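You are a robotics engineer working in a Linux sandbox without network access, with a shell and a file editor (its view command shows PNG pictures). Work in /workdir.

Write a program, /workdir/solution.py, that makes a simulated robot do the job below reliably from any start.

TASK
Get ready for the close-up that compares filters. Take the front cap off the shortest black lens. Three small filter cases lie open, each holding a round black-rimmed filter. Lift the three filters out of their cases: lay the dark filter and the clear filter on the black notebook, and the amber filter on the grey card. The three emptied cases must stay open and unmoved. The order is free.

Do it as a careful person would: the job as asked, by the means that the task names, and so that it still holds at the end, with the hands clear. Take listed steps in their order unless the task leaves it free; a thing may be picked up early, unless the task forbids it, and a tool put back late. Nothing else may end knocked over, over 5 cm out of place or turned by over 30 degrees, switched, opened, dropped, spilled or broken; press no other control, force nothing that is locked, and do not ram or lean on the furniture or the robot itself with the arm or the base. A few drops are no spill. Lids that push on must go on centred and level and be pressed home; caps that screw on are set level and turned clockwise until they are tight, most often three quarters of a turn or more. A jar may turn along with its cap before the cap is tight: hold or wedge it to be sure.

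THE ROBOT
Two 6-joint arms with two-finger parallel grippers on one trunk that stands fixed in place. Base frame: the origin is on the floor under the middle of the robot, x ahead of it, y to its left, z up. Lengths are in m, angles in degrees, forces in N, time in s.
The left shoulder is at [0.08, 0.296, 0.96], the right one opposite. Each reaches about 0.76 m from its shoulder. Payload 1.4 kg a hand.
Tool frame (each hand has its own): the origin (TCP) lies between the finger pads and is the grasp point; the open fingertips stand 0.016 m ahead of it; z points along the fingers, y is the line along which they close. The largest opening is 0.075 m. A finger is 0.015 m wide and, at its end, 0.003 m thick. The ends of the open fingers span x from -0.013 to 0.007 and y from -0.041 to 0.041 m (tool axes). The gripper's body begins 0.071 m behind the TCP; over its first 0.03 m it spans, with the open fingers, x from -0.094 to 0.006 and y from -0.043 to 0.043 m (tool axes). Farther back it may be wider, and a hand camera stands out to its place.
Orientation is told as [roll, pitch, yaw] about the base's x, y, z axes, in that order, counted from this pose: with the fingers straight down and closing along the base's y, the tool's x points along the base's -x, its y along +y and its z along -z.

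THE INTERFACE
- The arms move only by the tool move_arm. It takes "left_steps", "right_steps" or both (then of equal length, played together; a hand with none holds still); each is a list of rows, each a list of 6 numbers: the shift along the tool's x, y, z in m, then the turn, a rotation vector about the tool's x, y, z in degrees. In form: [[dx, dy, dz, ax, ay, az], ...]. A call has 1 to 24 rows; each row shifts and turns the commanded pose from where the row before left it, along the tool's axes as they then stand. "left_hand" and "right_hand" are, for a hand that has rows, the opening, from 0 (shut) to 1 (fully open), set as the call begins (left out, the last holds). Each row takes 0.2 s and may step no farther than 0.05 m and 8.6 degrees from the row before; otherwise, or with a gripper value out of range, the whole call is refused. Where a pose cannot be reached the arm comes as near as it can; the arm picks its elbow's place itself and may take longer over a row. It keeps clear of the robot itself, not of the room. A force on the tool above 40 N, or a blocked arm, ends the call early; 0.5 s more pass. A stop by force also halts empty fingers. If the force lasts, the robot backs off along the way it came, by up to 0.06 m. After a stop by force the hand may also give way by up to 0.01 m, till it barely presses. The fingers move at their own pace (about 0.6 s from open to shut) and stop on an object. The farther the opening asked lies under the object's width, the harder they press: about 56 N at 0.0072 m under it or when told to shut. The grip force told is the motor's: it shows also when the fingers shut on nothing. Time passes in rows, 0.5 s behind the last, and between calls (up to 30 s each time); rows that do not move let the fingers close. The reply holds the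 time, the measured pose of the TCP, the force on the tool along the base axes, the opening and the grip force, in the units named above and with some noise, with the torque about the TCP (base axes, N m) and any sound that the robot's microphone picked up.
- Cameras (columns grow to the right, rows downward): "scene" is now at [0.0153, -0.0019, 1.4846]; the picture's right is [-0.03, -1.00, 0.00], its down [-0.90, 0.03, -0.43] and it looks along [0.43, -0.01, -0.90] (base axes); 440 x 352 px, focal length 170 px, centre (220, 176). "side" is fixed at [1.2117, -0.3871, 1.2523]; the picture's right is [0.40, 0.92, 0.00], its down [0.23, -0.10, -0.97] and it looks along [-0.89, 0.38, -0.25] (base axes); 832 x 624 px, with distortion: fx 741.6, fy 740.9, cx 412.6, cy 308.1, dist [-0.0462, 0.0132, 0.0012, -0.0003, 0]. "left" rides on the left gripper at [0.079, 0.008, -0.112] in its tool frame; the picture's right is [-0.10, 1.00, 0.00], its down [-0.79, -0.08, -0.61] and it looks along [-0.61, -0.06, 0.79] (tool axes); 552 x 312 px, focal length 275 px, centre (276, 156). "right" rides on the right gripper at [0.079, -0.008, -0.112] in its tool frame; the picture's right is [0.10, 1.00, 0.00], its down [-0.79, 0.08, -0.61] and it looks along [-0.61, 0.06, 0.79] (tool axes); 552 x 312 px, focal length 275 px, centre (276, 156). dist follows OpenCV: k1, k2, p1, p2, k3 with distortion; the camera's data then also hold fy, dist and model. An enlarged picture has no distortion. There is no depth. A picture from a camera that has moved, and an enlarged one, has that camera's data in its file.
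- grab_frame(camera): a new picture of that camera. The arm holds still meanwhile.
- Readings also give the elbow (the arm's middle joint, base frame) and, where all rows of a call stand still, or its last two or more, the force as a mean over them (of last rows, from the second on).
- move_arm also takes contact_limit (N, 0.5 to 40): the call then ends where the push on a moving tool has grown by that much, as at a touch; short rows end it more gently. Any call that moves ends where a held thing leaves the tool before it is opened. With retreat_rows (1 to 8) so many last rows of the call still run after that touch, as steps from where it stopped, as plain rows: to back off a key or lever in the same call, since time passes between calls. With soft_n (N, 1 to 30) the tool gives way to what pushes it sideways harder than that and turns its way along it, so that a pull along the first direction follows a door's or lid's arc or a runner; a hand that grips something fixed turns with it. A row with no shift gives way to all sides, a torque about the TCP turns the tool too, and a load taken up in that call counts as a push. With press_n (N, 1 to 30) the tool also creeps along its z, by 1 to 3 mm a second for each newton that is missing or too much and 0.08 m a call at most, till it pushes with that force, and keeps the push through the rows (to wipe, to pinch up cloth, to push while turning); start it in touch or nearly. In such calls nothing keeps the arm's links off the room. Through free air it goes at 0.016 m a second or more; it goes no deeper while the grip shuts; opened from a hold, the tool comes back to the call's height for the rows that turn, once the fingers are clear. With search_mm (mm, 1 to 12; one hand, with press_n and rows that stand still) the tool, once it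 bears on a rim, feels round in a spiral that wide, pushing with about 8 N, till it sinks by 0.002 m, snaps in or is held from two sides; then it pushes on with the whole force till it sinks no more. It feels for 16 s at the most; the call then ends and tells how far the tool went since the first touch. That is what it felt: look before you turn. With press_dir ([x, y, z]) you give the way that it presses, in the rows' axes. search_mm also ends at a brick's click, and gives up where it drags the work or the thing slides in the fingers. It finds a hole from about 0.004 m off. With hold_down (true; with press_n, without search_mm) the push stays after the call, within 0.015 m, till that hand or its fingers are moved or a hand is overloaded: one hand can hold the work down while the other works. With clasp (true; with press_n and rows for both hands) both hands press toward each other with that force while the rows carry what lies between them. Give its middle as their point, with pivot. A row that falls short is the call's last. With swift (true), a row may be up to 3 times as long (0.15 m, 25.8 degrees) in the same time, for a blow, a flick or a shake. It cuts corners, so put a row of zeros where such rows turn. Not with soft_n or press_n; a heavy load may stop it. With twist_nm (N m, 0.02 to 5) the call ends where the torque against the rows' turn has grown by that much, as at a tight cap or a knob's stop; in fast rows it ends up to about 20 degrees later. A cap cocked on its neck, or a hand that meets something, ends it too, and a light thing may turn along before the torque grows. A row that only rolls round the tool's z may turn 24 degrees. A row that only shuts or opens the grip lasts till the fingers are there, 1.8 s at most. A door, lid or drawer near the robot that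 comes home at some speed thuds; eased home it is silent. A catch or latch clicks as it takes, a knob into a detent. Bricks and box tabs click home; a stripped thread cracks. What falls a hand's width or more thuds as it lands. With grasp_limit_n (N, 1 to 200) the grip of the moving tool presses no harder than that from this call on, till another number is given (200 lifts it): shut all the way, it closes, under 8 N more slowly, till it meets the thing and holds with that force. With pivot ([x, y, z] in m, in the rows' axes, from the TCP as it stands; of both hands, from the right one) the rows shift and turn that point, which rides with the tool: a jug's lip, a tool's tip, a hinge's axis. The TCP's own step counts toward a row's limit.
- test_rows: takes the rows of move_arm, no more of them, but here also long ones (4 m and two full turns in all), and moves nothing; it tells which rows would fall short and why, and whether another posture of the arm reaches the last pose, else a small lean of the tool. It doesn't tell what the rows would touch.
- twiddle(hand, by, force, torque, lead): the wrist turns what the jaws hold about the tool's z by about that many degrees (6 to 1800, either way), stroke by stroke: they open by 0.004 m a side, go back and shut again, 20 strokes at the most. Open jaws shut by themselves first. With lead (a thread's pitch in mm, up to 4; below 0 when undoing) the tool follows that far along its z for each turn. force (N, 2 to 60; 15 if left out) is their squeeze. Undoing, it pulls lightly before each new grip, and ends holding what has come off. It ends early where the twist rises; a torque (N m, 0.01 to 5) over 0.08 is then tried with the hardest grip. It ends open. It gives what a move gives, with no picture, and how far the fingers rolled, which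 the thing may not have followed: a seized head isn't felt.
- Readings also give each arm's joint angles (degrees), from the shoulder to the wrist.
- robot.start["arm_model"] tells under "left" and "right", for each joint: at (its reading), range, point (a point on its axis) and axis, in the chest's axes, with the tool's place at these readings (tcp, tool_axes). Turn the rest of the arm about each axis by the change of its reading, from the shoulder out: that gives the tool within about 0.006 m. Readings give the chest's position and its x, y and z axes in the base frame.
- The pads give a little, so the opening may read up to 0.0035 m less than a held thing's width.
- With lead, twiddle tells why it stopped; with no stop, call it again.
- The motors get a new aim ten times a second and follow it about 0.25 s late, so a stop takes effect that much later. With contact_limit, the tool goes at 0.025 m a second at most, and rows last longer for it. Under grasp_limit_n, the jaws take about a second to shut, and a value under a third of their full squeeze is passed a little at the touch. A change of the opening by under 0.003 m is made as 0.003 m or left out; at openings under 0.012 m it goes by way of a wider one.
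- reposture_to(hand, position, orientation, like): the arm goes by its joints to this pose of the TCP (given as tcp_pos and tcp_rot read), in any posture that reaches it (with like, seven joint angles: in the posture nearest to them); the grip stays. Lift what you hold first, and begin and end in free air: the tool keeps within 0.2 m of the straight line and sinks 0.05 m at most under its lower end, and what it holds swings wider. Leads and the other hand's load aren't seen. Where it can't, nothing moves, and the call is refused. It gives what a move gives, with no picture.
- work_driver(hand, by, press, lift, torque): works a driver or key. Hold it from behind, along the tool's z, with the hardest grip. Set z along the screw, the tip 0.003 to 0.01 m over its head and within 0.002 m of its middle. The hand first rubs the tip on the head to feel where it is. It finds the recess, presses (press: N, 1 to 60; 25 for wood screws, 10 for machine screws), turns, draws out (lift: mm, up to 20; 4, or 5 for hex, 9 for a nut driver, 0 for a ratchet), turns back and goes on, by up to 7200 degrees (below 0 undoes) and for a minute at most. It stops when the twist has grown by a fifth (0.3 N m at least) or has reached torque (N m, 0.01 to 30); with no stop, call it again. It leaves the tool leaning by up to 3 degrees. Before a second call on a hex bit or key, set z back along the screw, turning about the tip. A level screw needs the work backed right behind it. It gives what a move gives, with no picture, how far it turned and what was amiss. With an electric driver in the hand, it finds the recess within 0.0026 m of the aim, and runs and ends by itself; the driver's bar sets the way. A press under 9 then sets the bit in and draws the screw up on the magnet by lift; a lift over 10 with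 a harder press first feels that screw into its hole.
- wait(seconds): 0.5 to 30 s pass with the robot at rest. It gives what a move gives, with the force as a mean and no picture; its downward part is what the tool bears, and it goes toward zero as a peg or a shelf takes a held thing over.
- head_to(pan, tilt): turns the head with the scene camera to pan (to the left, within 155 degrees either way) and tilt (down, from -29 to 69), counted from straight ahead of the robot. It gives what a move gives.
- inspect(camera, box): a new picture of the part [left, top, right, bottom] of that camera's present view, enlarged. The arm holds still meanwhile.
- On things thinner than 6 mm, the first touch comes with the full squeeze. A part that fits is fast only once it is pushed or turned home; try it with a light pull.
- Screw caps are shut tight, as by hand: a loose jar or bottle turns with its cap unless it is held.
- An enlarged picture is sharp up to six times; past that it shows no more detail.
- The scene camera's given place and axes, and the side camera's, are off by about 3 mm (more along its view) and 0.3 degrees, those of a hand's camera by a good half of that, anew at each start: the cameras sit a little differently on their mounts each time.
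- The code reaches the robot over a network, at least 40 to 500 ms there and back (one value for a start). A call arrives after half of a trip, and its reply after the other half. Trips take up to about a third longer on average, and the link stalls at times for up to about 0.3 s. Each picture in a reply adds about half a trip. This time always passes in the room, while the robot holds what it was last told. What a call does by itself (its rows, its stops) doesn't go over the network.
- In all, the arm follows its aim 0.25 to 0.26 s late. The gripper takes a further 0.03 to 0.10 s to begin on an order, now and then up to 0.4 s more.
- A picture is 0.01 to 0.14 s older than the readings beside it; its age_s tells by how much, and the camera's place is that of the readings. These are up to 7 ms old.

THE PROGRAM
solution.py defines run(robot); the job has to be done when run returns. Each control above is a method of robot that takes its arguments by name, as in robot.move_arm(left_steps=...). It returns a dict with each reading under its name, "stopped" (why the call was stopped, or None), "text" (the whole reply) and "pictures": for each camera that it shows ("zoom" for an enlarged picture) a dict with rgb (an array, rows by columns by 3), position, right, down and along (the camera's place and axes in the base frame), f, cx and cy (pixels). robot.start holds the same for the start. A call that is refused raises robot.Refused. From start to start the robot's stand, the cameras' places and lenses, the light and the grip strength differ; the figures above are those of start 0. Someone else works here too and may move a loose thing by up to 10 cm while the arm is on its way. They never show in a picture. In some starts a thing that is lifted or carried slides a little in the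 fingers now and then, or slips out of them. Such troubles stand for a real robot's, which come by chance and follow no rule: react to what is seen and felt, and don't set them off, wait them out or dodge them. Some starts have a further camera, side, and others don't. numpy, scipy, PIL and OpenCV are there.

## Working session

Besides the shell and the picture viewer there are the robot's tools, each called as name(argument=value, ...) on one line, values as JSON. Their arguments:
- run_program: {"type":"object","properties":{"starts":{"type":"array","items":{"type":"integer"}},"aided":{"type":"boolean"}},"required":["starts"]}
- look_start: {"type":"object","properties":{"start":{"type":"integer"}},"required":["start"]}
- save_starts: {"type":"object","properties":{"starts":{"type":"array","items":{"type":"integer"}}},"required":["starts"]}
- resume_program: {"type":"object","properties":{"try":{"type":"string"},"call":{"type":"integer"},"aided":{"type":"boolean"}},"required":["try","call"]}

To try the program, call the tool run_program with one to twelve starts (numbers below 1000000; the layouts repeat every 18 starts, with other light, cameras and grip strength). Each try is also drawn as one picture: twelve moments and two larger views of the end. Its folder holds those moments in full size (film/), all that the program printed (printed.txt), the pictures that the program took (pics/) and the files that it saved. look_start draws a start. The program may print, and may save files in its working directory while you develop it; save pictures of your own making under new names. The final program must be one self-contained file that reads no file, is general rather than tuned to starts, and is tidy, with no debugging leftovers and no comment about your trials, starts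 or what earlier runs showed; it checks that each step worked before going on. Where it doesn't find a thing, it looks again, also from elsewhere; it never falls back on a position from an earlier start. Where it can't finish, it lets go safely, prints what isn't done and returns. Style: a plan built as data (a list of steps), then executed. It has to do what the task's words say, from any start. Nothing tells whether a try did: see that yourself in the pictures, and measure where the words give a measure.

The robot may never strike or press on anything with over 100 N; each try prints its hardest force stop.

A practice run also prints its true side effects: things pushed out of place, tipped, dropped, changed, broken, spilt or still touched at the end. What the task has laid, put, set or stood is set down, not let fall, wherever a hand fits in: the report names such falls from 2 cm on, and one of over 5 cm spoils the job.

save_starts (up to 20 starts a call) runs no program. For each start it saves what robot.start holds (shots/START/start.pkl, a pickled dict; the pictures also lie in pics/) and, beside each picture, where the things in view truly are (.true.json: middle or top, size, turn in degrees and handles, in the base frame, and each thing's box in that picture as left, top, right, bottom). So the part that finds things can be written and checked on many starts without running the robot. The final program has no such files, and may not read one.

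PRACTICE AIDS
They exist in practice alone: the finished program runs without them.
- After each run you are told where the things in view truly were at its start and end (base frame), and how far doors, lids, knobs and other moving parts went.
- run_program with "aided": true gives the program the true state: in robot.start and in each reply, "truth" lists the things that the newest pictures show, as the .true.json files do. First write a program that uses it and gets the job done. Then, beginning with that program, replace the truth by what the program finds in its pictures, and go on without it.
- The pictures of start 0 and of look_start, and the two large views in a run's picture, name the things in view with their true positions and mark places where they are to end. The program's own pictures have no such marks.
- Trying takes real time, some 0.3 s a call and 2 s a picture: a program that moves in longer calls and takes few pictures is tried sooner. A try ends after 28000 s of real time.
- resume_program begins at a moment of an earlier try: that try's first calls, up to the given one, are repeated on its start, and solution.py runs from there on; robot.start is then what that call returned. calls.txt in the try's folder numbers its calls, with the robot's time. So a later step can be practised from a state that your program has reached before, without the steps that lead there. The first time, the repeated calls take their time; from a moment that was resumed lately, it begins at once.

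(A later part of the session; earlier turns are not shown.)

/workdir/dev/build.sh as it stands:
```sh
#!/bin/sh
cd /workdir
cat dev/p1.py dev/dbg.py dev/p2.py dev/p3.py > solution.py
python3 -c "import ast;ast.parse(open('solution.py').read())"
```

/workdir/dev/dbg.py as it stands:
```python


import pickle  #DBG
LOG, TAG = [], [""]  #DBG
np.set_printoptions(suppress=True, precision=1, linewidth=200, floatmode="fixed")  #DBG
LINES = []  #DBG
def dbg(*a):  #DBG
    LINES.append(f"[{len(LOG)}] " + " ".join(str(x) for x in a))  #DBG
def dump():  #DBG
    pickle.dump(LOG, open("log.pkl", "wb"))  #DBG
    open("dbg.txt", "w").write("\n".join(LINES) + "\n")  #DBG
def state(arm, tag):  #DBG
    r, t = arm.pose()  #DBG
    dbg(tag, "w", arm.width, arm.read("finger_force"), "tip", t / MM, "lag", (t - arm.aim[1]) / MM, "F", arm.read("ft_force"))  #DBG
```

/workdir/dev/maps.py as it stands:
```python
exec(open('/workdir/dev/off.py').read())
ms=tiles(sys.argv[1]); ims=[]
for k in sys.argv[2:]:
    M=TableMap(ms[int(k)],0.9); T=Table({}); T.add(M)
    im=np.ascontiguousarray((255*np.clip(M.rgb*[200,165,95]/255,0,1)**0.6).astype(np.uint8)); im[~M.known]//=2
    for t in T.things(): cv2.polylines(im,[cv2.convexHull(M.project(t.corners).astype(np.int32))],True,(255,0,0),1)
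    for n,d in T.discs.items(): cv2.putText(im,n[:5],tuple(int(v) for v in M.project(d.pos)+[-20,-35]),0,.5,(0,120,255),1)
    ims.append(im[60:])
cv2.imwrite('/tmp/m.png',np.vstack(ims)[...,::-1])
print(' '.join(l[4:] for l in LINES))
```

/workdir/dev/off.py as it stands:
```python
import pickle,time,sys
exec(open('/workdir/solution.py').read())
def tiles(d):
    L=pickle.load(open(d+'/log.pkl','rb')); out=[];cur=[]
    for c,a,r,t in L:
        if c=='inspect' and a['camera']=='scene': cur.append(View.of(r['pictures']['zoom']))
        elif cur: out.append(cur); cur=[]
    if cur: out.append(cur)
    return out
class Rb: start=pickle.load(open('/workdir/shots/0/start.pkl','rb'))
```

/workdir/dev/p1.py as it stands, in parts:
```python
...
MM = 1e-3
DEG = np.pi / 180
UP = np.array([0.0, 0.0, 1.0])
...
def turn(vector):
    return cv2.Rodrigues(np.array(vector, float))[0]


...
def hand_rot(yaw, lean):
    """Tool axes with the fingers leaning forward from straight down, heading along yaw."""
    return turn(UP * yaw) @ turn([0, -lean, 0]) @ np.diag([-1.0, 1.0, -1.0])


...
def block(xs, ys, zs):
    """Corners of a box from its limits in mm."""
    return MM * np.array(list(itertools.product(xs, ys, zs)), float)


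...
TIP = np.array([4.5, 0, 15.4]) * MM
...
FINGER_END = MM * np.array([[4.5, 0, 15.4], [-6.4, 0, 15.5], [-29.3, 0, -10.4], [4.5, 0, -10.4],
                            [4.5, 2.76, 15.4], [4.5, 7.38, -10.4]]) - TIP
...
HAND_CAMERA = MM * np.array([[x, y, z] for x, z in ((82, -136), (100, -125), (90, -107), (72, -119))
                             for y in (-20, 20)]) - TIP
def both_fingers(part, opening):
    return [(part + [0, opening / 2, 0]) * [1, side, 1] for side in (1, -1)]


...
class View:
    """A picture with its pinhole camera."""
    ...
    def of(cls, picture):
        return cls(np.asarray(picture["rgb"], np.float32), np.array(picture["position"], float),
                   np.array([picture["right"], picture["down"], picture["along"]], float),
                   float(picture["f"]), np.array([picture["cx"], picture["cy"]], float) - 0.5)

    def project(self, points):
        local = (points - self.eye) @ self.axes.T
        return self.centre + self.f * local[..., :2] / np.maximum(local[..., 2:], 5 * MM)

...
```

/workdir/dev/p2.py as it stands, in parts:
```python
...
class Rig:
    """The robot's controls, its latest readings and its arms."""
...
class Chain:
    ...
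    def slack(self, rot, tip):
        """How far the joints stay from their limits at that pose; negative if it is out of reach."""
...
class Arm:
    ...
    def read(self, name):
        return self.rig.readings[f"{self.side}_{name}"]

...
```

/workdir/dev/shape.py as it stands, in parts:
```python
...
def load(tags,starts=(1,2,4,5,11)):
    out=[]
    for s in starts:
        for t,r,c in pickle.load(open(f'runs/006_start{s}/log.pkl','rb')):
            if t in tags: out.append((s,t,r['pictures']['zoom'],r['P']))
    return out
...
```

View /tmp/a.png

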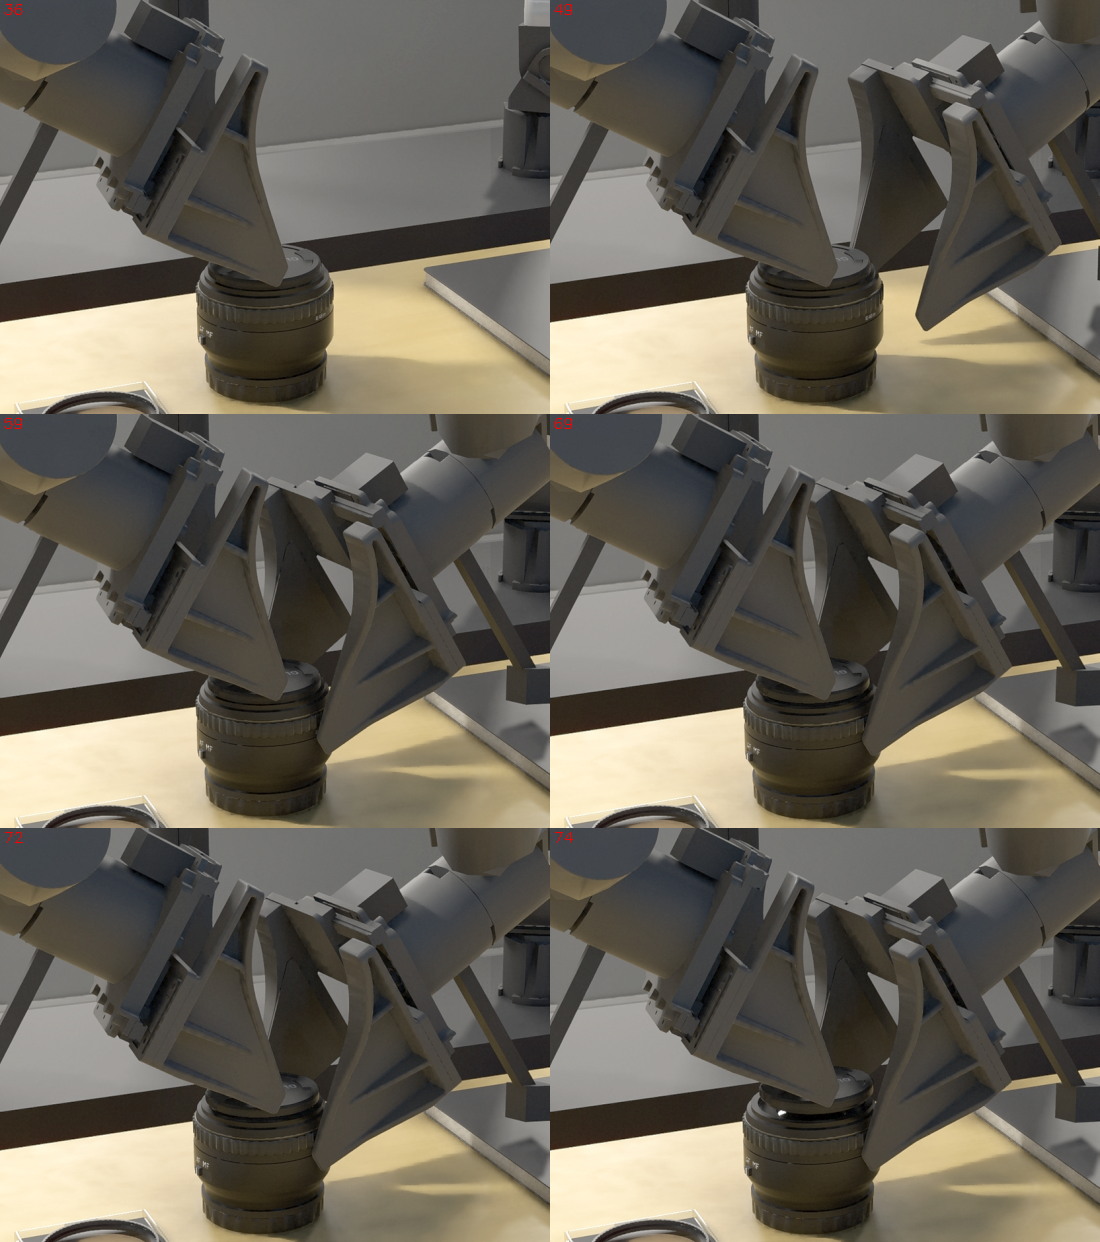

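View /tmp/m.png

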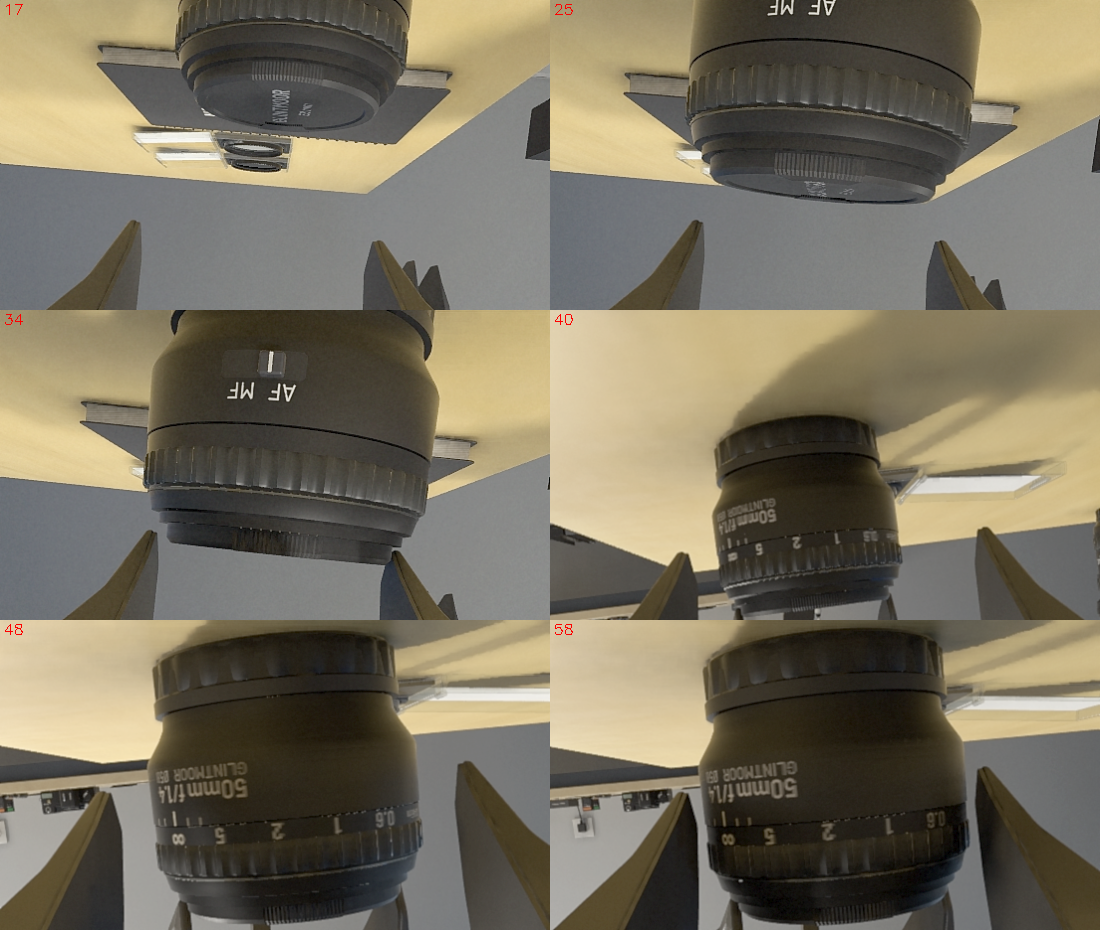

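```bash
cd /workdir && dev/build.sh && cat > /tmp/g1.py <<'EOF'
exec(open('/workdir/dev/off.py').read())
from scipy.spatial import cKDTree
rng=np.random.default_rng(0)
def cloud(s,n=3000):
    i=rng.integers(0,len(s),(n,3)); w=rng.dirichlet([.3,.3,.3],n); return np.vstack([s,(s[i]*w[...,None]).sum(1)])
mid=np.vstack([FINGER_END[[2,3,5]],MM*np.array([[-29,7,-10],[-42,0,-21],[-42,9,-21],[-66,0,-38],[-66,13,-38],[4.5,0,-38],[4.5,13,-38]])-TIP])
foot=MM*np.array([[-66,0,-38],[-66,13,-38],[-95,0,-50],[-95,16,-50],[-97,0,-60],[-97,18,-60],[4.5,0,-66],[4.5,20,-66],[4.5,0,-38]])-TIP
body=block((-101,6),(-43,43),(-107,-62))-TIP
def hand(op): return np.vstack([cloud(s) for s in both_fingers(FINGER_END,op)+both_fingers(mid,op)+both_fingers(foot,op)+[body]])
HA,HB=hand(.059),hand(.072)
for LA in(48,52,56,60):
  for LB,zB in((57,32),(60,37)):
    row=[]
    for dB in(17,21):
      for dh in(180,170,160,150,140):
        A=HA@hand_rot(0,LA*DEG).T+[0,0,.063]
        hb=dh*DEG; B=HB@hand_rot(hb,LB*DEG).T+turn(UP*hb)@[-dB*MM,0,zB*MM]
        row.append(round(min(cKDTree(A).query(B,distance_upper_bound=.04)[0].min(),.04)/MM))
    print(LA,LB,zB,row)
for L in range(44,64,2): print(L,round((HAND_CAMERA@hand_rot(0,L*DEG).T)[:,2].min()/MM),end='; ')
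EOF
python3 /tmp/g1.py
```

```text
48 57 32 [10, 3, 0, 0, 0, 13, 7, 0, 0, 0]
48 60 37 [13, 7, 1, 1, 0, 17, 11, 4, 2, 1]
52 57 32 [14, 9, 2, 0, 0, 17, 13, 6, 0, 0]
52 60 37 [14, 11, 7, 0, 1, 17, 14, 10, 4, 3]
56 57 32 [14, 11, 8, 1, 0, 18, 14, 11, 5, 0]
56 60 37 [15, 11, 8, 6, 0, 18, 15, 11, 9, 3]
60 57 32 [15, 12, 8, 6, 0, 19, 15, 11, 9, 3]
60 60 37 [15, 12, 8, 7, 4, 19, 15, 11, 9, 8]
44 29; 46 24; 48 18; 50 13; 52 8; 54 3; 56 -2; 58 -8; 60 -13; 62 -18; 
```

```bash
cd /workdir && cat > dev/ov.py <<'EOF'
# overlay of logged sightings: python3 dev/ov.py RUN idx...
exec(open('/workdir/dev/off.py').read())
S=pickle.load(open(sys.argv[1]+'/sights.pkl','rb')); L=pickle.load(open(sys.argv[1]+'/log.pkl','rb'))
ims=[]
for k,eye,pts,nrm,on_black,pos,rot,sup in S:
    if str(k) not in sys.argv[2:] and sys.argv[2]!='all': continue
    v=View.of(L[k-1][2]['pictures']['zoom']); v.eye=eye
    im=np.ascontiguousarray((255*(v.rgb/255)**.6).astype(np.uint8)[...,::-1])
    for p in v.project(pts): cv2.circle(im,tuple(int(round(x)) for x in p),1,(0,0,255),-1)
    cv2.putText(im,f'{k} {sup:.2f}',(3,14),0,.5,(255,0,0),1); ims.append(im)
if len(ims)%2: ims.append(ims[0]*0)
cv2.imwrite('/tmp/m.png',np.vstack([np.hstack(ims[i:i+2]) for i in range(0,len(ims),2)]))
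EOF
cat > /tmp/g5.py <<'EOF'
exec(open('/workdir/dev/off.py').read())
rig=Rig(Rb); Lf,Rt=rig.arms
for lean in (0,5,10,15,20):
  print(lean,[(x,z,round(Lf.chain.slack(hand_rot(0,lean*DEG),np.array([x,.24,z]))/DEG)) for x in(.28,.33,.38) for z in (1.0,1.05,1.1)])
EOF
python3 /tmp/g5.py; python3 dev/maps.py runs/012_start0 0
```

```text
0 [(0.28, 1.0, 5), (0.28, 1.05, -7), (0.28, 1.1, -21), (0.33, 1.0, 3), (0.33, 1.05, -9), (0.33, 1.1, -26), (0.38, 1.0, -1), (0.38, 1.05, -15), (0.38, 1.1, -57)]
5 [(0.28, 1.0, 9), (0.28, 1.05, -3), (0.28, 1.1, -16), (0.33, 1.0, 8), (0.33, 1.05, -4), (0.33, 1.1, -19), (0.38, 1.0, 6), (0.38, 1.05, -8), (0.38, 1.1, -57)]
10 [(0.28, 1.0, 13), (0.28, 1.05, 1), (0.28, 1.1, -11), (0.33, 1.0, 13), (0.33, 1.05, 1), (0.33, 1.1, -12), (0.38, 1.0, 12), (0.38, 1.05, -1), (0.38, 1.1, -19)]
15 [(0.28, 1.0, 17), (0.28, 1.05, 5), (0.28, 1.1, -7), (0.33, 1.0, 18), (0.33, 1.05, 7), (0.33, 1.1, -6), (0.38, 1.0, 18), (0.38, 1.05, 5), (0.38, 1.1, -10)]
20 [(0.28, 1.0, 21), (0.28, 1.05, 10), (0.28, 1.1, -2), (0.33, 1.0, 23), (0.33, 1.05, 12), (0.33, 1.1, -1), (0.38, 1.0, 24), (0.38, 1.05, 12), (0.38, 1.1, -2)]
  case 0.79   case 0.76   case 0.75   board notebook 0.87   board grey card 0.88   lens 0.78   lens 0.0   lens 0.14   rim 0.8 [524.0 366.0]   rim 0.48 [520.0 268.0]   rim 0.45 [ 520.0 -220.0]   rim 0.41 [ 484.0 -116.0]
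```

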